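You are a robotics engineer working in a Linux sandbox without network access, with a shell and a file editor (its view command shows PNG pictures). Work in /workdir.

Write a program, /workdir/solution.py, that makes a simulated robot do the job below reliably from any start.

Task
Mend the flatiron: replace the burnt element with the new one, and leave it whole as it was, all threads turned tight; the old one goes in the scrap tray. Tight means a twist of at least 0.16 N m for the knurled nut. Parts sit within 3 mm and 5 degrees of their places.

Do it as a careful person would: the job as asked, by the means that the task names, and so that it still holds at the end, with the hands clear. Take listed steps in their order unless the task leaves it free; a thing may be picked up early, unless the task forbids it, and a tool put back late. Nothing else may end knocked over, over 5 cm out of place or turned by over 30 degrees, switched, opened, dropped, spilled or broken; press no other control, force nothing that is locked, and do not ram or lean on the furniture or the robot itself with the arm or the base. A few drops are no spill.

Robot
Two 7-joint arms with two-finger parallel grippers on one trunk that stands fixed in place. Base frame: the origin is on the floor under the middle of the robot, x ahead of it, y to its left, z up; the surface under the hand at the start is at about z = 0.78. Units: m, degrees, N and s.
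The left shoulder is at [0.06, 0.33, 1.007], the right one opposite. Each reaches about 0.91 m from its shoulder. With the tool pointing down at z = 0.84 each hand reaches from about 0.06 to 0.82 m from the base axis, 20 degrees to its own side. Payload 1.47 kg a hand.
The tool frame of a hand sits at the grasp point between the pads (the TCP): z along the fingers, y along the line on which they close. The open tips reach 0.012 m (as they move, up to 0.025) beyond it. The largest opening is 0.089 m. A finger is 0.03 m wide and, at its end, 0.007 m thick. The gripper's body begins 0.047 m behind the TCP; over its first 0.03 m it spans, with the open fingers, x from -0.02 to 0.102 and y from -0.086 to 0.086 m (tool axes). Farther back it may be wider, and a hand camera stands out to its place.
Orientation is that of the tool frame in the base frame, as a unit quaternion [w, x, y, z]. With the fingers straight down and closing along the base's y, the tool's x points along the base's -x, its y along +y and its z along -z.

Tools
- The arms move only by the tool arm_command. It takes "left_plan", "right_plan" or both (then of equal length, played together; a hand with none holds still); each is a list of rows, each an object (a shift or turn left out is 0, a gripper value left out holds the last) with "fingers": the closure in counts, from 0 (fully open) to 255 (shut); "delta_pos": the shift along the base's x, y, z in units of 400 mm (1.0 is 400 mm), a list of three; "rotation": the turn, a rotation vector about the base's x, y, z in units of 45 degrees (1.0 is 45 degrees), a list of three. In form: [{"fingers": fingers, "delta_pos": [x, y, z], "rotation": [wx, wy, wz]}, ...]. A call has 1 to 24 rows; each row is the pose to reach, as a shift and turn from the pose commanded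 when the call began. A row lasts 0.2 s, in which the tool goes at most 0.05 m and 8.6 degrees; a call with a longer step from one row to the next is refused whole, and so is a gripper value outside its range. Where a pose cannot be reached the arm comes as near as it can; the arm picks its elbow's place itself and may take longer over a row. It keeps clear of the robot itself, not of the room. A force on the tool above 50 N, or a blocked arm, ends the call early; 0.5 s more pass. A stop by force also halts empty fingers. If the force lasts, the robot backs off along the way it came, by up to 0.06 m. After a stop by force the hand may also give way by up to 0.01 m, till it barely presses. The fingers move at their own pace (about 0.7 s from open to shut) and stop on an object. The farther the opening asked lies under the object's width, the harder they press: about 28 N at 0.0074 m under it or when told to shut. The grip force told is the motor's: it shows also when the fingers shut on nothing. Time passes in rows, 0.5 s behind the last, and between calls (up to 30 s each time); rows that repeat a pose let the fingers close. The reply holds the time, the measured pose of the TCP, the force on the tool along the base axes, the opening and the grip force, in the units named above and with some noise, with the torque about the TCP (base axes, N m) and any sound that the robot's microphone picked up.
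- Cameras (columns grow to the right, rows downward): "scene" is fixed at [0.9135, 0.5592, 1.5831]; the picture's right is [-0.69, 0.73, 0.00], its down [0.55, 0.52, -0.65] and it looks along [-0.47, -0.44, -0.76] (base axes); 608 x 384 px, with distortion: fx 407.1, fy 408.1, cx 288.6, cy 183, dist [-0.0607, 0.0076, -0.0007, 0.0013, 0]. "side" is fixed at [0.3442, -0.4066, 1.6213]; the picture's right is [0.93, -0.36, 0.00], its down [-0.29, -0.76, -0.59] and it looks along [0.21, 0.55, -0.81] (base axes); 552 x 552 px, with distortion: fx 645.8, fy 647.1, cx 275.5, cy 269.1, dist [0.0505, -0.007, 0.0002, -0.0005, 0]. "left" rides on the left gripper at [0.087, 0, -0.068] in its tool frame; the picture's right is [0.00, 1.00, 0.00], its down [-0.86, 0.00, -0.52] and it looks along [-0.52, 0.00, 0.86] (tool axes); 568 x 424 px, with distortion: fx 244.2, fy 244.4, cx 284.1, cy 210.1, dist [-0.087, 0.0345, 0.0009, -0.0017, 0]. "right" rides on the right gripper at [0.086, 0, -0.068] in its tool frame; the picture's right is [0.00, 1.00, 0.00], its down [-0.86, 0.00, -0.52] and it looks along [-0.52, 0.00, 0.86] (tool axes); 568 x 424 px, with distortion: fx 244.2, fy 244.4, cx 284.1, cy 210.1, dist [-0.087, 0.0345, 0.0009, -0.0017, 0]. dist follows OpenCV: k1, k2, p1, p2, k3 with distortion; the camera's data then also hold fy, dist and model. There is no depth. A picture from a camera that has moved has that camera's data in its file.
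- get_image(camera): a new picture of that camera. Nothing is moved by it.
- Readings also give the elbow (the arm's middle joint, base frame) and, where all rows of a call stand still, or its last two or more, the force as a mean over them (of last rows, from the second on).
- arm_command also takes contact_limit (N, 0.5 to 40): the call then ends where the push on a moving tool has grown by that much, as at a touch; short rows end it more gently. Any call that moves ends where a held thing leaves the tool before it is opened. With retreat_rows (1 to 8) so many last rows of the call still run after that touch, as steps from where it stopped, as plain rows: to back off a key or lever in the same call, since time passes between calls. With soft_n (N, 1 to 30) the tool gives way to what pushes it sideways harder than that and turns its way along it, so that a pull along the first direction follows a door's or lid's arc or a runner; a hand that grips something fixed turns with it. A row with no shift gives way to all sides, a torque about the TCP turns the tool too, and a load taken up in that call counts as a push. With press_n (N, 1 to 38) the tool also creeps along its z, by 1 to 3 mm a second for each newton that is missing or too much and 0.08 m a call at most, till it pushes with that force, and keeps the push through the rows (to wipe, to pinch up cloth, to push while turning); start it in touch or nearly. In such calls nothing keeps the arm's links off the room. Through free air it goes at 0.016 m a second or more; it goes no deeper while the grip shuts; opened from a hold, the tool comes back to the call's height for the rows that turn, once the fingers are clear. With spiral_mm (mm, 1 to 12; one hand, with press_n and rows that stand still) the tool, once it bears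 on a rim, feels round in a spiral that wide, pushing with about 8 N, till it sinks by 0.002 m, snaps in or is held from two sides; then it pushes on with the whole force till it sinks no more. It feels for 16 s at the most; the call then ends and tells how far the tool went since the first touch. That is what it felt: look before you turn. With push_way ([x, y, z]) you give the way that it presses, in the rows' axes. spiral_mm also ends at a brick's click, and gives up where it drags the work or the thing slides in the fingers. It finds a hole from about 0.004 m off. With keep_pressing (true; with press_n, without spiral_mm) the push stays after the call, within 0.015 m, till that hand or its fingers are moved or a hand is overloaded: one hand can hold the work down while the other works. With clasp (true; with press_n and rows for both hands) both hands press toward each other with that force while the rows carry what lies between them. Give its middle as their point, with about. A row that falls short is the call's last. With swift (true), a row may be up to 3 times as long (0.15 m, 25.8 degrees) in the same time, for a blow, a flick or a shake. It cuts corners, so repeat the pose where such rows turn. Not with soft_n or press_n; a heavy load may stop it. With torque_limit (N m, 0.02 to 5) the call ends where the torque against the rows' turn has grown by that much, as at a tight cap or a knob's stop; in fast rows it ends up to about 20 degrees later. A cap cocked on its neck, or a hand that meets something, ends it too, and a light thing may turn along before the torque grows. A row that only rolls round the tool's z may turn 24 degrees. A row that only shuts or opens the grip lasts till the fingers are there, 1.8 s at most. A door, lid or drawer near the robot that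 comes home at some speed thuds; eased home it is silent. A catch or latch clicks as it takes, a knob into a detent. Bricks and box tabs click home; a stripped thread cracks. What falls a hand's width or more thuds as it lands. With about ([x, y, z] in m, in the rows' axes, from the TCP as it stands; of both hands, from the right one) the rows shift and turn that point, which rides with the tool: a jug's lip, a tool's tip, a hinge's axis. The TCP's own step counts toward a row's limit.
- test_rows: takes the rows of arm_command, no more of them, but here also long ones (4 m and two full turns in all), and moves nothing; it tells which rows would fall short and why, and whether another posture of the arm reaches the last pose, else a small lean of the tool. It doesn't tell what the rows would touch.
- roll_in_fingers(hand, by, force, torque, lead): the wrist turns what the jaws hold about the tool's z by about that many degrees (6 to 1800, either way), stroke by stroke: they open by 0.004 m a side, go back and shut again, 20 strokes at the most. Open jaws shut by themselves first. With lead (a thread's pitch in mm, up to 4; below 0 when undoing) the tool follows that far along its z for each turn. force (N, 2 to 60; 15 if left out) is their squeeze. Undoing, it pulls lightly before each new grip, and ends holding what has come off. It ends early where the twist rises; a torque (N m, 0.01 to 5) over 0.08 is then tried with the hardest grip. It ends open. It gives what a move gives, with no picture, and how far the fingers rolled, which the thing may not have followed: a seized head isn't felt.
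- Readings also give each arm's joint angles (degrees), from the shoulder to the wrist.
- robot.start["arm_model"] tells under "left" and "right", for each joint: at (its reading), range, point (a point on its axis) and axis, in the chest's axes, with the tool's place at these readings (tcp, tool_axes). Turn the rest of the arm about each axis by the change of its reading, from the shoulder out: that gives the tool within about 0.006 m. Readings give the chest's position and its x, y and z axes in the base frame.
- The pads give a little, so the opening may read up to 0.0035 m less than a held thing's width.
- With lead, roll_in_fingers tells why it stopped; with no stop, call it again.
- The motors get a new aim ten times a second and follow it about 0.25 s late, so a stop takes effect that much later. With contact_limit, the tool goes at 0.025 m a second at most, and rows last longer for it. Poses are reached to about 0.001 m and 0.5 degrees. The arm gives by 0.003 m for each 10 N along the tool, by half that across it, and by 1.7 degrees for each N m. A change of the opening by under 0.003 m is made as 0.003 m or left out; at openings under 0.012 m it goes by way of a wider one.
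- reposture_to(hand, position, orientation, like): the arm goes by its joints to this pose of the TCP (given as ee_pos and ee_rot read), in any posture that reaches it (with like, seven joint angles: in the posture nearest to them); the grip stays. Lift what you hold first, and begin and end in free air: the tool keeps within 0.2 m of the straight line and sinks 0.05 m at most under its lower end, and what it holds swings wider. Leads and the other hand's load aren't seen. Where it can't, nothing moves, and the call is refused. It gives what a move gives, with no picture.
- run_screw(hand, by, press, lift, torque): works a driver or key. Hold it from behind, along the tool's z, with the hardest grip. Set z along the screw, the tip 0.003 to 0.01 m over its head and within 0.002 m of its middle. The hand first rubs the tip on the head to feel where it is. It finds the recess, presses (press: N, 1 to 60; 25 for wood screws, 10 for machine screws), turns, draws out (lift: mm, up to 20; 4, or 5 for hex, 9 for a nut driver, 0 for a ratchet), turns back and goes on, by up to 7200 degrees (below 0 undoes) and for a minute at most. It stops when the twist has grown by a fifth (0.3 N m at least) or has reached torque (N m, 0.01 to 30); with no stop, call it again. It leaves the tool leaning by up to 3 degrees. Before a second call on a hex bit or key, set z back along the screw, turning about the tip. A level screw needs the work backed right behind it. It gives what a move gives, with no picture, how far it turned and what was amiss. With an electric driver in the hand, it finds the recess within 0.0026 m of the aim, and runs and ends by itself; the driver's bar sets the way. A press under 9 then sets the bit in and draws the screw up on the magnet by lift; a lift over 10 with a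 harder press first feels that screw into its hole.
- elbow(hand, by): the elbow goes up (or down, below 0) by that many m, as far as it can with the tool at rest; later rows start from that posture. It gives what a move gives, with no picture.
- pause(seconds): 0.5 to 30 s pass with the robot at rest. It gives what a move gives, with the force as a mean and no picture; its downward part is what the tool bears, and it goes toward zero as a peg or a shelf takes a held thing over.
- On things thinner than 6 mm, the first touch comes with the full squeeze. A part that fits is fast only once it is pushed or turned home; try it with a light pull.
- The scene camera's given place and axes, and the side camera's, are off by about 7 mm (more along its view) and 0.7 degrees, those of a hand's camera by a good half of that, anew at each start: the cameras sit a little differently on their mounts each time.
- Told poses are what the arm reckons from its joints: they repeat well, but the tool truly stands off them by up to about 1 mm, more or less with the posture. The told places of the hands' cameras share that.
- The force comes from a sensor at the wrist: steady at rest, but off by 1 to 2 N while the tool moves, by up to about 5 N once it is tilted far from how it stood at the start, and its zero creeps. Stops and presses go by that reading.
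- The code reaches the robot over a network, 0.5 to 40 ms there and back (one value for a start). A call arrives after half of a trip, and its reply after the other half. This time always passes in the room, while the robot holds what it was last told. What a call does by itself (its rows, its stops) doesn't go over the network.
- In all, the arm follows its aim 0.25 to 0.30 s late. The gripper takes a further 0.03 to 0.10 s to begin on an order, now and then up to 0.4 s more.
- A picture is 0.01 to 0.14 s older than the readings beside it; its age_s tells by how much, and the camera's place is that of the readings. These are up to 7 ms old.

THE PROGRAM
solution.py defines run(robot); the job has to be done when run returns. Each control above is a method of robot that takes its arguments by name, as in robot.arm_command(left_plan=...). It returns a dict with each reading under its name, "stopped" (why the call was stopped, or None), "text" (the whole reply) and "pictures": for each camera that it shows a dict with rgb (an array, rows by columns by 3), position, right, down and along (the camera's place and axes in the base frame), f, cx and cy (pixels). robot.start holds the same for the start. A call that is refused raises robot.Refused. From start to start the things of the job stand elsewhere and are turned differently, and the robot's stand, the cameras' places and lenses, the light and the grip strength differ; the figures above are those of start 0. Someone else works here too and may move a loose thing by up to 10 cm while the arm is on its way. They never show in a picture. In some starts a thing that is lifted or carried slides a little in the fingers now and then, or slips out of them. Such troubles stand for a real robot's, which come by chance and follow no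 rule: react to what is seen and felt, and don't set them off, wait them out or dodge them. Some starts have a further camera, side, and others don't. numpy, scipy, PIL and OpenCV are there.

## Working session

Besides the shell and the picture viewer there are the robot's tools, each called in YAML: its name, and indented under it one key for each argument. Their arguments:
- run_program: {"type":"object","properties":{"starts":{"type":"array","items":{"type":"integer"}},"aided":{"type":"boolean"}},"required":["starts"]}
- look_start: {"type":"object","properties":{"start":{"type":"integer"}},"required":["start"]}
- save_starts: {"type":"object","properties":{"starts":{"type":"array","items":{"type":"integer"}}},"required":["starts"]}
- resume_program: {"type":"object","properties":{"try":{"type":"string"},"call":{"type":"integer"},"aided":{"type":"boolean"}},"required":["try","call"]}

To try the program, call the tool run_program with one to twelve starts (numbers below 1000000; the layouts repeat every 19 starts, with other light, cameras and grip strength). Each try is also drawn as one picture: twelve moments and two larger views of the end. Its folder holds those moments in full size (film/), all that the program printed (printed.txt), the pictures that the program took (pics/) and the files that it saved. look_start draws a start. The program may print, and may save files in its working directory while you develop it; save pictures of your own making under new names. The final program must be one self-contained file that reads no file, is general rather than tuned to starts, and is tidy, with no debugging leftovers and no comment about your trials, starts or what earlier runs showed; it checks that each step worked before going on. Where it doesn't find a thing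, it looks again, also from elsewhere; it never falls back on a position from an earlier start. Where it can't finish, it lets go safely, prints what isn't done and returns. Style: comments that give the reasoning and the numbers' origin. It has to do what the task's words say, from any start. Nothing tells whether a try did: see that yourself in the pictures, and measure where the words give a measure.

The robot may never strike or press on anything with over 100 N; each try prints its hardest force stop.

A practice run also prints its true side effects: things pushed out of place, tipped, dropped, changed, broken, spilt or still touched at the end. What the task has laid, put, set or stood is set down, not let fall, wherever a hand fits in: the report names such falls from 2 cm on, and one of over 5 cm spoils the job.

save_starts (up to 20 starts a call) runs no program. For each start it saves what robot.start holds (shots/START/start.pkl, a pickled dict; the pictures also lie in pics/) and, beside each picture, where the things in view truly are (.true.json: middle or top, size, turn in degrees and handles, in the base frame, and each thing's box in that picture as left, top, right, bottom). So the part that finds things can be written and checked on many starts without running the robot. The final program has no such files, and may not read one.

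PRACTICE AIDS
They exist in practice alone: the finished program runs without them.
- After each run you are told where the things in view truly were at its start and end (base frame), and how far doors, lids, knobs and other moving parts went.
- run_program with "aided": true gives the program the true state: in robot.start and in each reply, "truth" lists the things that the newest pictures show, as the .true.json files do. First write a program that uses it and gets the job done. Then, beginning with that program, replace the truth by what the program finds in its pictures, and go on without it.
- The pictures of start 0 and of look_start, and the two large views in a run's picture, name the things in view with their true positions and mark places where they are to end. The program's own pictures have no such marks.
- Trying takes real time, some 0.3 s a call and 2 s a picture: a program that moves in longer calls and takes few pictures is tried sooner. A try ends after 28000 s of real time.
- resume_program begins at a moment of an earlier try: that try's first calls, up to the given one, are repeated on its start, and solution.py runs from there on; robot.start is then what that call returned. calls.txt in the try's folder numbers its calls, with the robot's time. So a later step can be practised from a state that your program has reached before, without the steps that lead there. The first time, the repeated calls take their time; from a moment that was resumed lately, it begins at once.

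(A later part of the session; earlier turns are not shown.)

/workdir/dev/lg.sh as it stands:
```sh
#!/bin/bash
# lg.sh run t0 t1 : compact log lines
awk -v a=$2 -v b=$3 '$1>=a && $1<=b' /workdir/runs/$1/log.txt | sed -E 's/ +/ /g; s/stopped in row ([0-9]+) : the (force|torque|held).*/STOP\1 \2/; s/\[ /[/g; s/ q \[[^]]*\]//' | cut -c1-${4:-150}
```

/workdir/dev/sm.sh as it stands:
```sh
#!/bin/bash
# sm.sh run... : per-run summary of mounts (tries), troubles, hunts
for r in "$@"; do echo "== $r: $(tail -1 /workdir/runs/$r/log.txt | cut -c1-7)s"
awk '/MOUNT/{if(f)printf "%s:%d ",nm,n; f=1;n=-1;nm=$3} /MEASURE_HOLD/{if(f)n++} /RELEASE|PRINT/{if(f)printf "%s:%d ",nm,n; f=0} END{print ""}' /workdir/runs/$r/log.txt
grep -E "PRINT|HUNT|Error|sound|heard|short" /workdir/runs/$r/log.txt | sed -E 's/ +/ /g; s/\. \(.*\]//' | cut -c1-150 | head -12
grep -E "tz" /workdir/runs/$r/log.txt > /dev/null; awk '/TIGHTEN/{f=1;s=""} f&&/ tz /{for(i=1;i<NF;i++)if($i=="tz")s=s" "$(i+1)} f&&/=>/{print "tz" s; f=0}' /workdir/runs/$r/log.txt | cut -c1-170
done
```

```bash
cd /workdir; dev/sm.sh 016_start{2,6,5,7} | grep -v PRINT; dev/lg.sh 016_start2 30 180 140 | grep -v -E "look|RELEASE" | awk '!/ \. /{print;next} {k=$3$4$5; if(k!=p)print; p=k}' | awk 'NR<48 || NR>62' | head -75
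```

```text
== 016_start2:  228.7 s

== 016_start6:  787.7 s
new:1 pressure:1 hood:1 handle:1 nut:3 nut:7 
 236.7  stopped : the held thing left the tool; the commanded pose is now the measured one heard: thud
== 016_start5:  758.4 s
new:1 pressure:1 hood:1 handle:1 nut:1 nut:1 nut:1 nut:1 nut:1 nut:1 
== 016_start7:  734.9 s
new:1 pressure:1 hood:1 handle:1 nut:2 nut:2 
tz 0.0 0.07 0.01 0.13 0.17 0.16 0.2 0.31
tz -0.01 0.18 0.31
 34.7 . (688.6 219.8 990.3 | -100.0 0.1 -0.1) lag [-0. -0. 0.3] F [0. 0.1 0.1] tz -0.01 op 0.0 19.1 
 35.7 . (688.3 219.9 990.2 | -100.0 0.1 -0.1) lag [-0.3 0.1 0.2] F [-0.2 -0.3 -0.1] tz 0.01 op 0.0 20.0 
 38.7 . (689.0 219.4 989.9 | 15.1 0.1 -0.1) lag [0.4 -0.4 -0.1] F [-0.2 -0.2 0.3] tz 0.0 op 0.0 19.8 
 39.7 . (688.9 219.6 990.1 | 15.1 0.1 -0.1) lag [0.3 -0.2 0.1] F [-0.3 -0.2 0.3] tz 0.0 op 0.0 19.4 
 42.7 . (688.3 219.7 990.2 | 130.2 0.1 -0.0) lag [-0.3 -0.1 0.2] F [0. -0.5 -0.1] tz 0.0 op 0.0 19.6 
 43.8 . (688.3 219.6 990.2 | 130.1 0.1 -0.0) lag [-0.3 -0.2 0.2] F [-0.1 -0.5 -0.1] tz 0.0 op 0.0 19.8 
 43.8 FIT iron [3, 4, 5] g2 score 0.54 tone 0.67 seen 1421 (731.5 211.5 784.0 | -92.6 0.0 0.0) ERR [0.1 -0. 0. ] yaw 0.4 tilt 0
 43.8 => lens (-2.2 0.7 8.8 | -0.3 0.0 0.4) iron (731.5 211.6 784.0 | -92.7 0.0 0.0) 0.58 0.88 ERR [0.1 0.1 0. ] yaw 0.3 tilt 0 cpu 18.9
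 43.8 FIT scrap tray [1, 2] g4 score 0.60 tone 0.50 seen 157 (692.7 -128.7 780.0 | 103.3 0.0 0.0) ERR [0.7 7.3 -0. ] yaw 179.3 tilt 0
 43.8 FIT new element [1, 2] g4 score 0.61 tone 0.84 seen 515 (709.9 556.0 797.1 | 163.4 0.0 2.1) ERR [-0.2 0.7 1. ] yaw -0.6 tilt 0
 58.3 . (662.4 540.9 990.0 | 159.3 0.2 0.2) lag [-0.3 1.4 0. ] F [-0.3 -0.2 0.2] tz 0.01 op 0.0 18.7 
 59.3 . (662.5 539.1 990.0 | 159.0 -0.1 0.0) lag [-0.2 -0.4 0. ] F [0.1 -0.1 0. ] tz 0.01 op 0.0 19.2 
 64.2 . (662.4 539.4 990.1 | -50.9 0.0 0.1) lag [-0.3 -0.1 0.1] F [0.1 -0.1 0.1] tz 0.01 op 0.0 19.1 
 65.2 . (662.5 539.3 990.2 | -50.9 0.0 0.1) lag [-0.2 -0.2 0.2] F [0. -0.1 0.1] tz 0.01 op 0.0 19.2 
 65.2 FIT new element [6, 7] g1 score 0.81 tone 0.87 seen 531 (709.6 555.8 796.4 | 163.9 0.0 0.1) ERR [-0.6 0.2 0.3] yaw -0.1 tilt 0
 69.4 . (662.5 539.4 990.2 | -50.9 0.0 0.1) lag [-0.2 -0.1 0.2] F [0. 0. 0.] tz 0.01 op 55.4 0.1 
 69.4 FIND iron
 70.8 . (731.2 209.8 949.0 | -92.8 0.2 -0.4) lag [-0.3 -1.8 -1. ] F [-0.2 -0.6 -0.3] tz 0.01 op 55.4 0.0 
 71.8 . (731.4 211.4 950.0 | -92.8 0.2 -0.0) lag [-0.1 -0.2 -0. ] F [-0.2 -0.2 -0.1] tz 0.01 op 55.4 0.0 
 71.8 FIT iron [8] g1 score 0.69 tone 0.67 seen 448 (731.5 212.3 783.9 | -92.8 0.0 0.0) ERR [0.1 0.8 -0.1] yaw 0.2 tilt 0
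 71.8 DRAW_IN iron
 73.4 . (731.6 212.6 950.1 | -92.8 0.2 -0.0) lag [0.1 0.3 0.1] F [0.2 -0.4 0. ] tz 0.01 op 55.4 0.0 
 73.4 GRASP iron
 74.5 . (731.6 212.4 921.5 | -92.8 0.2 -0.0) lag [0.1 0.1 -0.4] F [-0.1 0. 0.1] tz 0.01 op 55.4 0.0 
 76.6 . (731.4 212.2 892.0 | -92.8 0.2 -0.0) lag [-0.1 -0.1 0.1] F [-0.1 -0.1 0.3] tz 0.01 op 55.4 0.1 
 79.7 . (731.0 212.6 894.2 | -92.8 -0.0 -0.2) lag [-0.5 0.3 -5.7] F [0.1 -0.3 -13. ] tz 0.01 op 24.2 27.8 
 82.0 . (714.8 215.2 900.3 | -92.8 -0.0 -0.2) lag [1. -0.2 0.4] F [-0.1 -0.1 -12.9] tz 0.0 op 24.2 27.6 
 84.0 . (714.1 214.9 892.3 | -92.8 0.2 -0.0) lag [0.3 -0.5 2.4] F [-0.2 -0.8 -11.1] tz -0.01 op 24.2 27.5 
 85.9 . (714.0 215.0 890.0 | -92.8 0.2 -0.0) lag [0.2 -0.4 0.1] F [-0.1 -0.2 0.1] tz 0.0 op 55.4 0.1 
 87.0 . (713.8 215.2 949.7 | -92.8 0.2 -0.0) lag [-0. -0.2 -0.3] F [-0.1 -0.2 0.1] tz 0.0 op 55.4 0.1 
 87.0 => True cpu 0.1
 87.0 FIND iron
 88.1 . (713.7 215.5 949.5 | -92.8 0.2 -0.0) lag [-0.1 0.1 -0.5] F [-0.1 -0.1 0. ] tz 0.0 op 55.4 0.0 
 88.1 FIT iron [9] g1 score 0.67 tone 0.70 seen 449 (714.3 214.8 783.9 | -92.8 0.0 0.0) ERR [-0.1 0.3 -0.1] yaw 0.2 tilt 0
 88.1 DRAW_IN iron
 88.1 => False cpu 0.0
 88.1 => front 0.530 left 0.650 (585.0 75.0 780.0 | -100.0 0.0 0.0) (592.5 255.0 780.0 | -90.0 0.0 0.0) (637.5 375.0 780.0 | -20.0 0.0 0.0) 
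 88.1 TRANSFER nut
 88.1 FIND nut
 96.2 . (714.1 214.8 949.7 | -92.8 0.2 -0.0) lag [-0.2 0. -0.3] F [-0.1 -0.1 0.1] tz 0.0 op 55.4 0.1 
 97.3 . (714.1 214.8 949.8 | -92.8 0.2 -0.0) lag [-0.2 0. -0.2] F [-0.2 0. 0.2] tz 0.01 op 55.4 0.0 
 97.3 FIT iron [10] g1 score 0.68 tone 0.68 seen 446 (714.1 214.9 784.0 | -92.8 0.0 0.0) ERR [-0.4 0.4 -0. ] yaw 0.2 tilt 0
 97.3 PICK nut
 97.3 UNSCREW nut
 100.3 . (716.6 264.6 949.9 | -165.7 0.0 0.0) lag [0. -0.2 -0.1] F [-0.1 -0.4 0.5] tz 0.0 op 55.4 0.0 
 100.3 GRASP nut
 102.5 . (716.3 264.6 915.6 | -165.6 -0.1 -0.0) lag [-0.3 -0.2 0.1] F [0.1 -0.1 0.2] tz 0.0 op 55.4 0.0 
 156.9 . (716.1 264.9 949.5 | 154.5 0.3 -0.1) lag [-0.5 0.1 0. ] F [-0.2 -0.1 -0.4] tz 0.01 op 26.1 27.5 
 156.9 LAY nut
 161.7 . (675.1 45.2 949.6 | -89.9 0.1 0.1) lag [0.1 0.2 0.1] F [-0.1 0. -0.6] tz 0.0 op 26.1 27.5 
 161.7 MEASURE_HOLD
 162.7 . (675.2 45.2 949.6 | -89.8 0.1 0.1) lag [0.2 0.2 0.1] F [-0.2 -0.1 -0.4] tz 0.0 op 26.1 27.7 
 162.7 FIT nut [11] g1 score 0.64 tone 0.49 seen 69 (675.4 46.1 922.0 | -89.9 0.6 0.2) ERR [0.4 1.1 -0. ] yaw 163.1 tilt 0
 162.7 => hold - nominal (-0.8 0.1 -0.1 | -0.0 0.4 -0.0) cpu 0.2
 164.4 . (674.6 44.3 837.3 | -89.8 -0.2 -0.2) lag [-0.3 -0.1 -0.3] F [0.1 0. -0.4] tz 0.0 op 26.1 27.7 
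 166.2 . (675.4 44.4 820.2 | -89.8 -0.1 -0.2) lag [0.5 0. 7.6] F [-0.4 -0.4 0.8] tz 0.02 op 26.1 28.0 STOP6 force
 166.2 PRINT nut: something is in the way
 168.3 . (674.9 44.6 850.0 | -89.8 -0.2 -0.1) lag [-0.5 0.2 -0.2] F [-0.1 0. -0.5] tz 0.0 op 26.1 27.1 
 169.7 . (674.9 44.5 950.7 | -89.8 -0.2 -0.1) lag [-0.5 0.1 1.2] F [0. 0.3 -0.2] tz -0.01 op 26.1 27.8 
 169.7 LAY nut
 170.6 . (674.6 44.5 949.5 | -90.3 -0.6 0.2) lag [-0.4 -0.5 0. ] F [-0.3 -0.1 -0.5] tz 0.0 op 26.1 27.8 
 170.6 MEASURE_HOLD
 171.6 . (674.6 44.5 949.7 | -90.3 -0.6 0.2) lag [-0.4 -0.5 0.2] F [-0.3 -0.2 -0.5] tz 0.0 op 26.1 28.0 
 171.6 FIT nut [12] g1 score 0.62 tone 0.48 seen 74 (674.9 45.2 922.0 | -90.3 0.2 0.3) ERR [-0.1 1.2 -0. ] yaw 163.7 tilt 1
 171.6 => hold - nominal (-1.0 0.2 -0.2 | -0.0 0.7 0.0) cpu 0.2
 174.0 . (674.2 44.5 838.7 | -90.3 -0.9 0.2) lag [-0.7 0.1 1. ] F [-0.5 0.1 -0.3] tz 0.0 op 26.1 27.8 
 175.9 . (674.9 44.3 820.9 | -90.3 -0.8 0.2) lag [0. -0.1 8.2] F [-0.6 -0.2 0.6] tz 0.04 op 26.1 27.7 STOP7 force
 175.9 PRINT nut: something is in the way
 178.0 . (675.1 44.1 850.5 | -90.3 -0.9 0.2) lag [0.2 -0.2 -0.4] F [0. 0.1 -0.5] tz 0.01 op 26.1 27.3 
```

View /workdir/runs/016_start2/film.png

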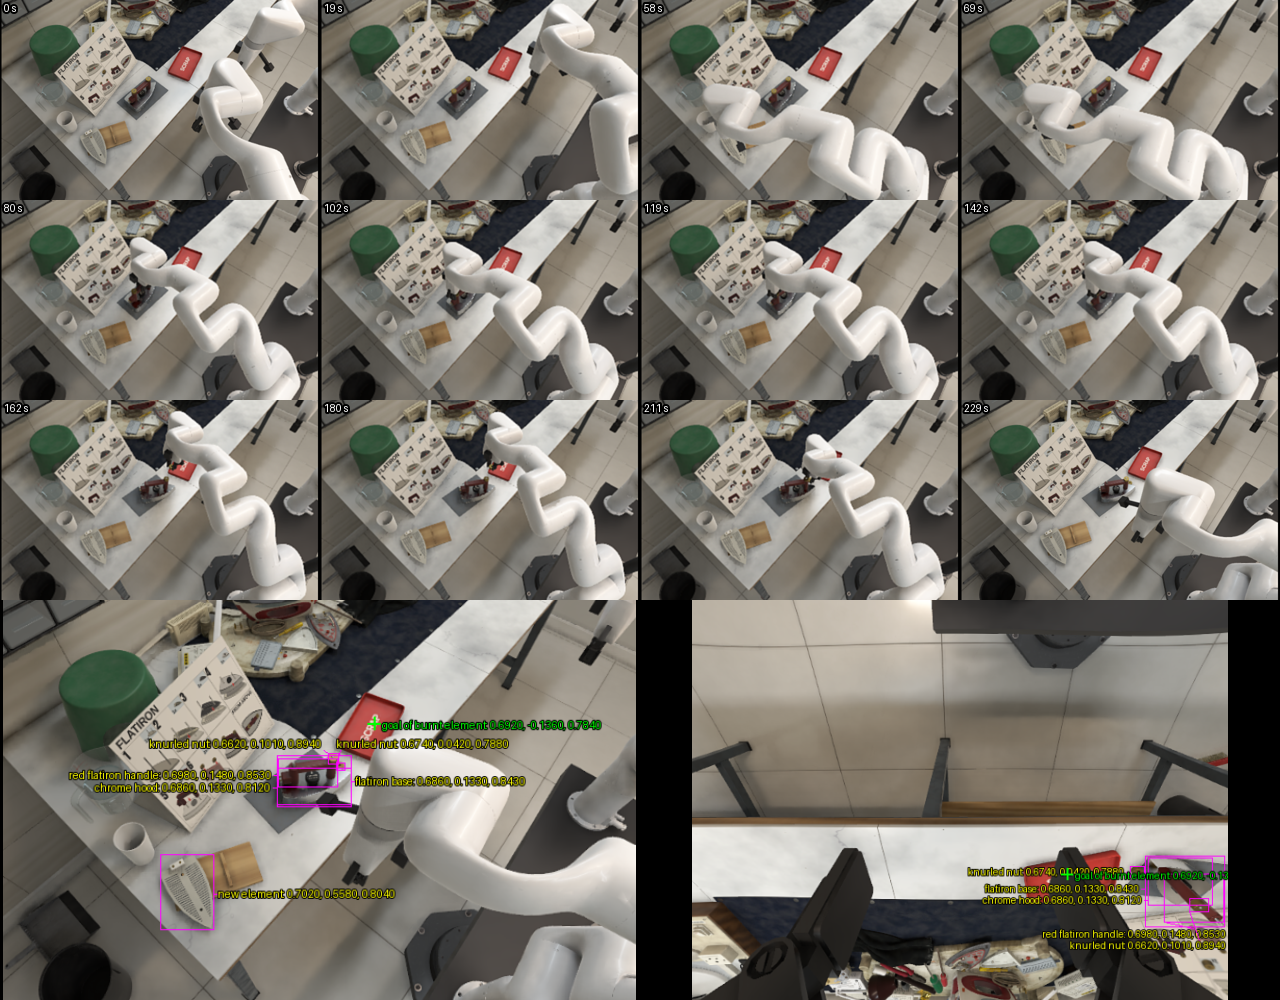

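```bash
cd /workdir; ls; wc -l src/*.py; cat build.sh
```

```text
build.sh
dev
pics
runs
shots
solution.py
src
start0
v
   80 src/a_geom.py
  112 src/b_shape.py
   92 src/c_parts.py
  275 src/d_vision.py
  152 src/e_hand.py
  126 src/f_table.py
  512 src/g_job.py
 1349 total
#!/bin/bash
# ./build.sh [dev [extra.py]] -> solution.py
cd /workdir
python3 - "$@" <<'P'
import glob,sys
s='\n'.join(open(f).read() for f in sorted(glob.glob('src/[a-g]_*.py')))
if len(sys.argv)>1:
    for f in ['dev/log.py']+sys.argv[2:]: s+='\n'+open(f).read()
compile(s,'solution.py','exec'); open('solution.py','w').write(s); print(s.count('\n'),'lines')
P
```

```bash
cd /workdir; cat src/g_job.py
```

```text
# ---------------------------------------------------------------- the job

SOLE = TABLE + 4 * MM                # the iron stands on its mat
STUD_TIP = 118 * MM                  # above the sole's underside, as the seats are
CARRY = SOLE + STUD_TIP + 20 * MM    # parts travel with their undersides this high
CLEAR = CARRY + TIPS + 3 * MM        # and the empty hand this high
GAPE = 55 * MM                       # 8 mm a side round the widest grip, the hood's dial
NUT_SEAT = 104 * MM
THREAD = 6.1 * MM                    # a nut's way from tight to free, at 1 mm a turn
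STROKE = 2 * ROLL_END
LEAD = STROKE / 360 * MM
TIGHT = 0.21                         # N m: 0.16 is asked, and the reading is good to 0.03

# Where holes are tried round the studs, nearest first: a honeycomb as fine as their play.
AIMS = sorted((np.array([i + j / 2, j * 0.866]) * 1.3 * MM for i in range(-2, 3) for j in range(-2, 3)
               if abs(i + j) <= 2), key=lambda aim: norm(aim * [1, 1.1]))

SURE, LIKELY = 0.55, 0.4             # scores of a fit: beyond doubt; enough if nothing fits better
UPRIGHT = (3, 3, 0.5, 0.5, 0.5, 3)   # doubts (see Thing) for what stands on a level top
ASKEW = (6, 6, 8, 8, 6, 4)           # and for what may lie across something
IN_HAND = (3, 0.5, 3, 0.7, 4, 1)     # the pads centre a part, but let it slide and nod


def leaned(pose, pitch=0, roll=0):
    """A hand's pose leaned about the finger tips, and raised so that their corners go no lower."""
    lift = 11 * MM * abs(np.sin(np.radians(pitch)))
    return pose @ shift(0, 0, lift - TIPS) @ turn(roll * X) @ turn(pitch * Y) @ shift(0, 0, TIPS)


class Part(Thing):
    """Something to grip. In mm: its seat on the base (x, z), the TCP's place on it (x, z), its
    width there, and how far above its underside the holes begin."""

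    def __init__(self, shape, seat, grip, width, hole_height=0, lean=0, droop=0):
        super().__init__(shape, np.eye(4), UPRIGHT)
        self.seat = shift(seat[0] * MM, 0, seat[1] * MM)
        self.grip = leaned(shift(grip[0] * MM, 0, grip[1] * MM), lean)
        self.width = width * MM
        self.holes = level([(x, 0) for x in ((0,) if shape is NUT else STUDS)], hole_height) * MM
        self.carry_height = CARRY + self.grip[2, 3] + droop * MM
        self.spot = None

    def hand_above(self, pose, holding=False):
        """Where the hand travels over the part at this pose, or with the part."""
        hand = turn(yaw_of(pose) * Z) @ self.grip
        hand[:3, 3] = *(pose @ self.grip)[:2, 3], self.carry_height if holding else CLEAR
        return hand

    def lies_at(self, pose, within):
        return norm(carry(self.pose, self.holes) - carry(pose, self.holes)).max() < within


class Job:
    def __init__(self, robot):
        self.robot, self.hand = robot, Hand(robot, "left")
        self.nuts = [Part(NUT, (x, NUT_SEAT / MM), (0, 27.5), 25.4) for x in STUDS]
        for nut in self.nuts:
            nut.doubt = (3, 3, 0.5, 0.5, 0.5, 0)
        self.handle = Part(HANDLE, (0, 34), (0, 74), 23.9)
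        self.hood = Part(HOOD, (0, 8), (0, 54), 37.2, hole_height=24)
        self.plate = Part(PLATE, (0, 10.5), (0, 34.5), 12.7)
        # An element is held by its terminal block, so its nose droops. The wrist leans back, to
        # clear the rear stud; more for the burnt one, so that the arm reaches farther into the tray.
        self.burnt = Part(BURNT, (0, 8), (-79, 30), 34.1, lean=-18, droop=12)
        self.new = Part(NEW, (0, 8), (-81, 30), 34.1, lean=-5, droop=12)
        self.new.doubt = ASKEW
        self.iron = Part(BASE, (0, 0), (0, 108), 23.9)
        self.iron.doubt = (3, 3, 0.2, 0, 0, 2)
        self.mat, self.tray = (Thing(shape, np.eye(4), (5, 5, 0.2, 0, 0, 3)) for shape in (MAT, TRAY))
        self.stack, self.aside = [], [self.new]
        self.restack([self.burnt, self.plate, self.hood, self.handle, *self.nuts])
        self.held = self.hold = self.table = None  # the part in the hand, and its pose there

    def restack(self, stack):
        """Note what is on the base now, and make the iron's model to match."""
        self.aside = [part for part in dict.fromkeys(self.aside + self.stack) if part not in stack]
        self.stack = stack
        self.iron.shape = Shape("iron").add(BASE, np.eye(4))
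        for part in stack[stack.index(self.hood) if self.hood in stack else 0:]:
            self.iron.shape.add(part.shape, part.seat)

    def seat_of(self, part):
        return self.iron.pose @ part.seat

    def around(self, thing):
        """The things that may hide some of this one."""
        return [other for other in (self.iron, *self.aside) if other is not thing]

    # ---- looking

    def survey(self, turned=0):
        """Two views of the whole work area, from over the table's edge."""
        views = []
        for y in (0.42, 0.08):
            self.hand.swing(flat(0.45, y, 1.10, 180 + turned))
            views.append(self.hand.look())
        return views

    def circle(self, point, rolls):
        """Views of a place from several sides."""
        views = []
        for roll in rolls:
            self.travel(flat(*point[:2], 0.99, self.hand.bearing(point) + roll), spare=0.04)
            views.append(self.hand.look())
        return views

    def match(self, thing, guesses, views, least, doubt=None, reach=4 * MM):
        """Fit a thing from these guesses, and take the pose if it scores at least this much."""
        found = best_fit(thing.shape, guesses, doubt or thing.doubt, views, self.around(thing), reach)
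        if found.score < least or found.seen < 20:
            return False
        thing.pose = found.pose
        return True

    def scan(self, thing, views, area=WORK_AREA):
        """Find a thing anywhere in an area of the table."""
        if self.table:
            area = np.clip(area, [self.table.front - 0.02] * 2 + [-1] * 2, [self.table.front + DEPTH + 0.03] * 2 + [1] * 2)
        z, doubt, rivals = SOLE if thing is self.iron else TABLE, thing.doubt, []
        if thing in self.aside:
            z, doubt = TABLE + (15 if thing is self.new else 3) * MM, ASKEW[:5] + (4 * (thing.shape is not NUT),)
            rivals = [other.pose for other in self.around(thing)]  # several parts share one outline
        yaws = [yaw_of(thing.pose)] if thing.shape is NUT else range(0, 360, 6)
        guesses = [guess for guess in search(thing.shape, views, area, z, 5, yaws)
                   if all(norm((guess - rival)[:2, 3]) > 0.022 for rival in rivals)]
        return self.match(thing, [thing.pose, *guesses[:3]], views, LIKELY, doubt, 6 * MM)

    def calibrate(self):
        """Find the iron, and from it and its mat, seen from five sides, how the camera truly sits."""
        for turned in (0, 25, -20):
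            self.hand.lens.error = np.eye(4)
            views = self.survey(turned)
            rough = [best_fit(thing.shape, search(thing.shape, views, WORK_AREA, z), (8, 8, 3, 0, 0, 4), views, reach=8 * MM)
                     for thing, z in ((self.iron, SOLE), (self.mat, TABLE))]
            self.iron.pose, self.mat.pose = (flat(*thing.pose[:2, 3], z, yaw_of(thing.pose))
                                             for thing, z in zip(rough, (SOLE, TABLE)))
            close = self.circle(self.iron.pose[:3, 3], (-90, 25, 140))
            views += close
            mount = (3, 3, 5, 0.5, 0.5, 0.5)
            fit([self.mat], views, 10 * MM, [self.iron], mount)
            yaws = yaw_of(self.iron.pose) + np.r_[-12:13:3, 168:193:3]
            guesses = search(self.iron.shape, close, square(self.iron.pose, 0.03), SOLE, 2, yaws)
            self.iron.pose = best_fit(self.iron.shape, guesses, self.iron.doubt, close, reach=3 * MM).pose
            fit([self.iron, self.mat], views, 2 * MM, lens_doubt=mount)
            if self.iron.score > 0.45 and self.mat.score > 0.6:
                return views
        raise Trouble("the iron was not found")

    def hunt(self, thing):
        """Look for a thing that is not where it was: near there first, then everywhere."""
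        views = self.circle(thing.pose[:3, 3], (-100, 130))
        if thing in self.aside and self.fell_back(thing, views):
            return
        if self.scan(thing, views, square(thing.pose, 0.14)) or self.scan(thing, self.survey()):
            return
        raise Trouble(f"the {thing.shape.name} was not found")

    def fell_back(self, part, views):
        """Whether a part that was lost over the studs has dropped onto its seat."""
        if part.lies_at(stepped(self.seat_of(part), (part.pose - self.seat_of(part))[2, 3] * Z), 15 * MM):
            if self.match(part, [self.seat_of(part)], views, LIKELY) and part.lies_at(self.seat_of(part), 3 * MM):
                self.restack(self.stack + [part])
                return True
        return False

    def viewpoint(self, thing):
        """From above its grip; for what has none in reach, with the camera looking outward."""
        if isinstance(thing, Part) and self.hand.spare(thing.hand_above(thing.pose)) > -0.04:
            return thing.hand_above(thing.pose)
        return flat(*thing.pose[:2, 3], 0.99, self.hand.bearing(thing.pose[:3, 3]) + 140)

    def find(self, thing):
        """Go over a thing and take its pose afresh, since anything may have been moved."""
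        if thing in self.stack:
            thing = self.iron
        for _ in range(4):
            start = self.viewpoint(thing)
            self.travel(start)
            views = [self.hand.look()]
            if not (self.match(thing, [thing.pose], views, SURE) or self.scan(thing, views, square(thing.pose, 0.12))):
                self.hunt(thing)
                thing = self.iron if thing in self.stack else thing
            elif norm((self.viewpoint(thing) - start)[:3, 3]) < 12 * MM:
                for part in self.stack:
                    part.pose = self.seat_of(part)
                return
        raise Trouble(f"the {thing.shape.name} could not be made out")

    def measure_hold(self):
        """How the held part sits in the fingers."""
        part, view = self.held, self.hand.look()
        if abs(self.hand.opening - part.width) > 4 * MM:
            raise Slipped("the fingers are empty")
        part.pose = view.hand @ self.hold
        doubt = {NUT: (3, 0.5, 0.5, 0.3, 1, 0), HOOD: (2, 0.5, 3, 0.7, 4, 4)}.get(part.shape, IN_HAND)
        if not self.match(part, [part.pose], [view], 0.3, doubt):
            raise Trouble("it hangs too crookedly in the fingers")
        self.hold = inv(view.hand) @ part.pose
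        return view

    # ---- moving parts

    def travel(self, target, spare=SPARE):
        """Go to a pose at carrying height, or as near to it as the arm reaches."""
        hand = self.hand
        target = hand.nearest(target, spare)
        offset, spin = step_between(hand.aim, target)
        if norm(offset) < 0.06 and norm(spin) < 20:
            if norm(offset) > 0.3 * MM or norm(spin) > 0.3:
                hand.slide(target)
            return
        sides = [hand.roll_at(pose) + hand.bearing(pose[:3, 3]) > 0 for pose in (hand.pose, target)]
        if self.held in (self.new, self.burnt) and sides[0] != sides[1]:
            # The long nose swings out toward the clutter at the back, so turn near the table's edge.
            x, y, z = (hand.pose + target)[:3, 3] / 2
            hand.swing(flat(min(x, self.table.front + DEPTH - 0.19), y, z, 0) @ turn_of(self.held.grip))
        hand.swing(target)

    def grasp(self, part, pose):
        """Come down on a part and shut the fingers; slowly, once there is anything to meet."""
        hand = self.hand
        if part not in self.stack:
            hand.slide(hand.nearest(pose @ shift(0, 0, 0.03)))
        if not hand.slide(pose, touch=4) and norm((hand.pose - pose)[:3, 3]) > 2.5 * MM:
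            raise Trouble("the fingers met something on the way down")
        hand.fingers(0)
        if abs(hand.opening - part.width) > 3 * MM:
            raise Trouble("the fingers did not shut on it")

    def release(self):
        """Open the fingers and rise straight to where the hand clears the studs."""
        if self.held:
            self.held.pose, self.held = self.hand.pose @ self.hold, None
        if abs(self.hand.opening - GAPE) > 3 * MM:
            self.hand.fingers(GAPE)
        self.lift(CLEAR)

    def lift(self, height):
        """Rise to a height; slowly near the studs, where a part may jam and lift the iron."""
        hand = self.hand
        way = height - hand.aim[2, 3]
        if way < 2 * MM:
            return
        at_studs = norm((hand.pose - self.iron.pose)[:2, 3]) < 0.1
        if not hand.rise(way if at_studs else min(way, 0.03), touch=10 if self.held else None):
            raise Trouble("it caught on something on the way up")
        if height - hand.aim[2, 3] > 2 * MM:
            hand.slide(hand.nearest(stepped(hand.aim, (height - hand.aim[2, 3]) * Z)))

    def pick(self, part):
        if part in self.nuts and part in self.stack:
            self.unscrew(part)
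            part.pose = flat(*part.pose[:3, 3], yaw_of(self.hand.pose))
        else:
            self.travel(part.hand_above(part.pose))
            self.grasp(part, part.pose @ part.grip)
        if part is self.new:
            part.spot = part.pose  # where it can be laid back for a fresh grip
        self.held, self.hold = part, inv(part.grip)
        self.restack([other for other in self.stack if other is not part])
        self.lift(part.carry_height)

    def lay(self, part, pose):
        """Set the held part down at a pose, and let go only once it rests."""
        hand = self.hand
        self.travel(part.hand_above(pose, True))
        self.measure_hold()
        target = pose @ inv(self.hold)
        hand.slide(hand.nearest(stepped(target, 0.03 * Z), 0))
        if hand.slide(stepped(target, 5 * MM * Z), touch=4):
            hand.slide(stepped(target, -8 * MM * Z), touch=3, step=2 * MM)
        if (hand.pose - target)[2, 3] > 6 * MM:
            raise Blocked("something is in the way")
        self.release()

    def park(self, part):
        self.lay(part, part.spot)

    def parked(self, part):
        return part in self.aside and part.lies_at(part.spot, 12 * MM)

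    def scrap_pose(self):
        """The burnt element in the tray, heel toward the arm, tipped sideways if the reach needs it."""
        for tip in sorted(range(-24, 25, 3), key=abs):
            for end in (0, 180):
                pose = self.tray.pose @ flat(0, 0, 4 * MM + 47 * MM * abs(np.sin(np.radians(tip))), end) @ turn(tip * X)
                nose_out = pose[:2, 0] @ (pose[:2, 3] - self.hand.shoulder[:2]) > 0
                if nose_out and self.hand.spare(stepped(pose, 0.03 * Z) @ self.burnt.grip) > SPARE:
                    return pose
        raise Trouble("the scrap tray is out of reach")

    def scrap(self, part):
        part.spot = self.scrap_pose()
        self.park(part)
        part.pose = flat(*part.pose[:2, 3], TABLE + 4 * MM, yaw_of(part.pose))  # it has settled flat

    def scrapped(self, part):
        x, y, z = carry(inv(self.tray.pose) @ part.pose, [8 * MM, 0, 0])
        return part in self.aside and abs(x) < 0.035 and abs(y) < 0.03 and z < 0.014

    def mount(self, part):
        """Thread the held part onto the studs and lower it to its seat.

        The holes leave 1 mm of play. A miss shows as a push, or as the part nodding in the
        fingers; then it is measured anew and tried a little to one side."""
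        hand, seat = self.hand, self.seat_of(part)
        self.travel(part.hand_above(seat, True))
        self.measure_hold()
        entry = STUD_TIP - part.holes[0, 2] - part.seat[2, 3]
        push = 3 if part is self.new else 6

        def height(above_seat):
            return (seat @ inv(self.hold))[2, 3] + above_seat

        for aim in AIMS:
            holes = carry(self.hold, part.holes)
            hand.settle(seat @ shift(*aim, entry + 4 * MM) @ inv(self.hold), touch=3)
            if hand.sink(height(entry - 5 * MM), push, step=2 * MM):
                self.measure_hold()
                if (carry(self.hold, part.holes) - holes)[:, 2].max() < 2.5 * MM:
                    break
            hand.rise(height(entry + 5 * MM) - hand.aim[2, 3])
            self.measure_hold()
        else:
            raise Trouble("its holes did not find the studs")
        if entry < 10 * MM or hand.sink(height(5 * MM), 6):
            hand.sink(height(-4 * MM), 4, step=2 * MM)
        if abs(hand.pose[2, 3] - height(0)) > 3 * MM:
            raise Trouble("it did not come to rest on its seat")
        self.release()
        part.pose = seat
        self.restack(self.stack + [part])

    def mounted(self, part):
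        return part in self.stack

    def draw_in(self, part, needed):
        """Shift a part toward the shoulder, if the hand poses `needed` for it are out of reach."""
        hand = self.hand
        way = max(((hand.nearest(pose, SPARE + 3 * MM) - pose)[:3, 3] for pose in needed), key=norm)
        if min(hand.spare(pose) for pose in needed) >= SPARE:
            return False
        leans = sorted(np.ndindex(13, 7), key=lambda k: abs(k[0] - 6) + 3 * abs(k[1] - 3))
        grips = [leaned(part.pose @ part.grip, 5 * (i - 6), 5 * (j - 3)) for i, j in leans]
        grip = next((pose for pose in grips if hand.spare(pose @ shift(0, 0, 0.03)) >= SPARE), None)
        if grip is None:
            raise Trouble(f"the {part.shape.name} is out of reach")
        self.travel(stepped(grip, (CLEAR - grip[2, 3]) * Z))
        self.grasp(part, grip)
        hand.rise(8 * MM, step=2 * MM)
        hand.slide(stepped(hand.aim, way), step=5 * MM)
        hand.slide(stepped(grip, way - 2 * MM * Z), step=2 * MM)
        part.pose = stepped(part.pose, way)
        self.release()
        return True

    def bring_iron_near(self):
        for _ in range(3):
            self.find(self.iron)
            if not self.draw_in(self.iron, [part.hand_above(part.pose, True) for part in self.stack]):
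                return
        raise Trouble("the iron is out of reach")

    def transfer(self, part, put, arrived, goal=None):
        """Find, take and put a part till a fresh look shows that it has arrived."""
        for _ in range(6):
            try:
                self.free_hand()
                if goal:
                    self.find(goal)
                self.find(part)
                if not arrived(part):
                    if part in self.aside and self.draw_in(part, [stepped(part.pose @ part.grip, 0.03 * Z)]):
                        continue
                    self.pick(part)
                    put(part)
                    self.find(part)
                if arrived(part):
                    return
            except Trouble as trouble:
                print(f"{part.shape.name}: {trouble}")
                if isinstance(trouble, Slipped):
                    self.release()
        raise Trouble(f"the {part.shape.name} could not be put in its place")

    def free_hand(self):
        """Start afresh after a failed step: whatever is still held goes back to its spot."""
        if self.held:
            self.lift(self.held.carry_height)
            self.park(self.held)
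        self.release()

    # ---- the nuts

    def take_nut(self, nut, roll):
        """Grip a nut on its stud, with the wrist at this roll."""
        place = self.seat_of(nut)[:3, 3]
        nut.pose = flat(*place, self.hand.bearing(place) + roll)
        self.travel(nut.hand_above(nut.pose))
        self.grasp(nut, nut.pose @ nut.grip)

    def unscrew(self, nut):
        """Turn it off stroke by stroke, following the thread, till a light pull lifts it."""
        hand = self.hand
        self.take_nut(nut, -ROLL_END)
        for _ in range(12):
            hand.roll(STROKE, 0, LEAD * Z)
            nut.seat[2, 3] = min(nut.seat[2, 3] + LEAD, NUT_SEAT + THREAD)
            if nut.seat[2, 3] >= NUT_SEAT + THREAD:
                start = hand.aim
                if hand.rise(10 * MM, touch=6, step=2 * MM):
                    return
                hand.slide(start)
            hand.roll(-STROKE, nut.width + 7 * MM)
        raise Trouble("it does not come off")

    def screw_on(self, nut):
        """Run a nut down till the twist rises, then turn it tight. Tells whether it is home."""
        hand = self.hand
        self.take_nut(nut, ROLL_END)
        for _ in range(12):
            sink = min(LEAD, nut.seat[2, 3] - NUT_SEAT)
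            free = hand.roll(-STROKE, 0, -sink * Z, torque_limit=0.1)
            nut.seat[2, 3] -= sink
            if not free:
                return nut.seat[2, 3] < NUT_SEAT + 1.5 * MM and self.tighten(nut)
            hand.roll(STROKE, nut.width + 7 * MM)
        return False

    def tighten(self, nut):
        """Turn in small steps, reading the twist at rest. The pads ride over the knurls at about
        the twist that is wanted, so each fresh grip gets its chance."""
        hand = self.hand
        nut.seat[2, 3] = NUT_SEAT
        for _ in range(4):
            hand.roll(max(-90 - hand.roll_at(hand.pose), 10), nut.width + 7 * MM)
            zero = hand.twist
            for _ in range(12):
                hand.roll(-4, 0, pace=2)
                if hand.twist - zero >= TIGHT:
                    return True
        return False

    def fasten(self, nut):
        for _ in range(3):
            self.transfer(nut, self.mount, self.mounted, self.iron)
            try:
                if self.screw_on(nut):
                    self.release()
                    return
            except Trouble as trouble:
                print(f"nut: {trouble}")
            self.transfer(nut, self.park, self.parked)
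        raise Trouble("a nut could not be turned tight")

    # ---- the steps

    def prepare(self):
        """Clear the right hand away, find everything, and choose a spot for each part."""
        idle = Hand(self.robot, "right")
        idle.slide(stepped(idle.pose, np.array([0.30, -0.42, 1.12]) - idle.pose[:3, 3]))
        self.hand.fingers(0)
        views = self.calibrate()
        for thing in (self.tray, self.new):
            if not (self.scan(thing, views[:2]) or self.scan(thing, self.survey(25))):
                raise Trouble(f"the {thing.shape.name} was not found")
        views += self.circle(self.new.pose[:3, 3], (140, -70))
        self.match(self.new, [self.new.pose], views[-2:], SURE, reach=6 * MM)
        self.table = Table(views, self.mat, self.new)
        self.release()
        self.bring_iron_near()
        parts = [self.hood, self.plate, self.handle, *self.nuts]
        needed = [self.seat_of(self.burnt) @ self.burnt.grip, self.new.pose @ self.new.grip,
                  self.scrap_pose() @ self.burnt.grip]
        spots = self.table.plan(parts, self.hand, [self.mat, self.iron, self.tray, self.new], self.iron.pose, needed)
        for part, spot in zip(parts, spots):
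            part.spot = spot

    def steps(self):
        covers = [self.handle, self.hood, self.plate]
        return [("finding the things", self.prepare),
                *[(f"taking off the {part.shape.name}", partial(self.transfer, part, self.park, self.parked))
                  for part in self.nuts + covers],
                ("scrapping the burnt element", partial(self.transfer, self.burnt, self.scrap, self.scrapped, self.tray)),
                *[(f"fitting the {part.shape.name}", partial(self.transfer, part, self.mount, self.mounted, self.iron))
                  for part in [self.new] + covers[::-1]],
                *[("screwing a nut on", partial(self.fasten, nut)) for nut in self.nuts]]

    def withdraw(self):
        """Set down what is held, or at the worst lower it where it is, and take the hand away."""
        try:
            self.free_hand()
        except Trouble:
            with suppress(Trouble):
                self.hand.rise(-0.2, touch=4)
            self.release()
        self.hand.swing(flat(0.40, 0.36, 1.10, 0))


def run(robot):
    job = Job(robot)
    steps = job.steps()
    try:
        while steps:
            steps[0][1]()
            steps.pop(0)
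        print("The flatiron is mended, and the burnt element is in the scrap tray.")
    except (Trouble, robot.Refused) as trouble:
        print(f"Stopped: {trouble}. Not done: {', '.join(name for name, _ in steps)}.")
    with suppress(Trouble, robot.Refused):
        job.withdraw()
```

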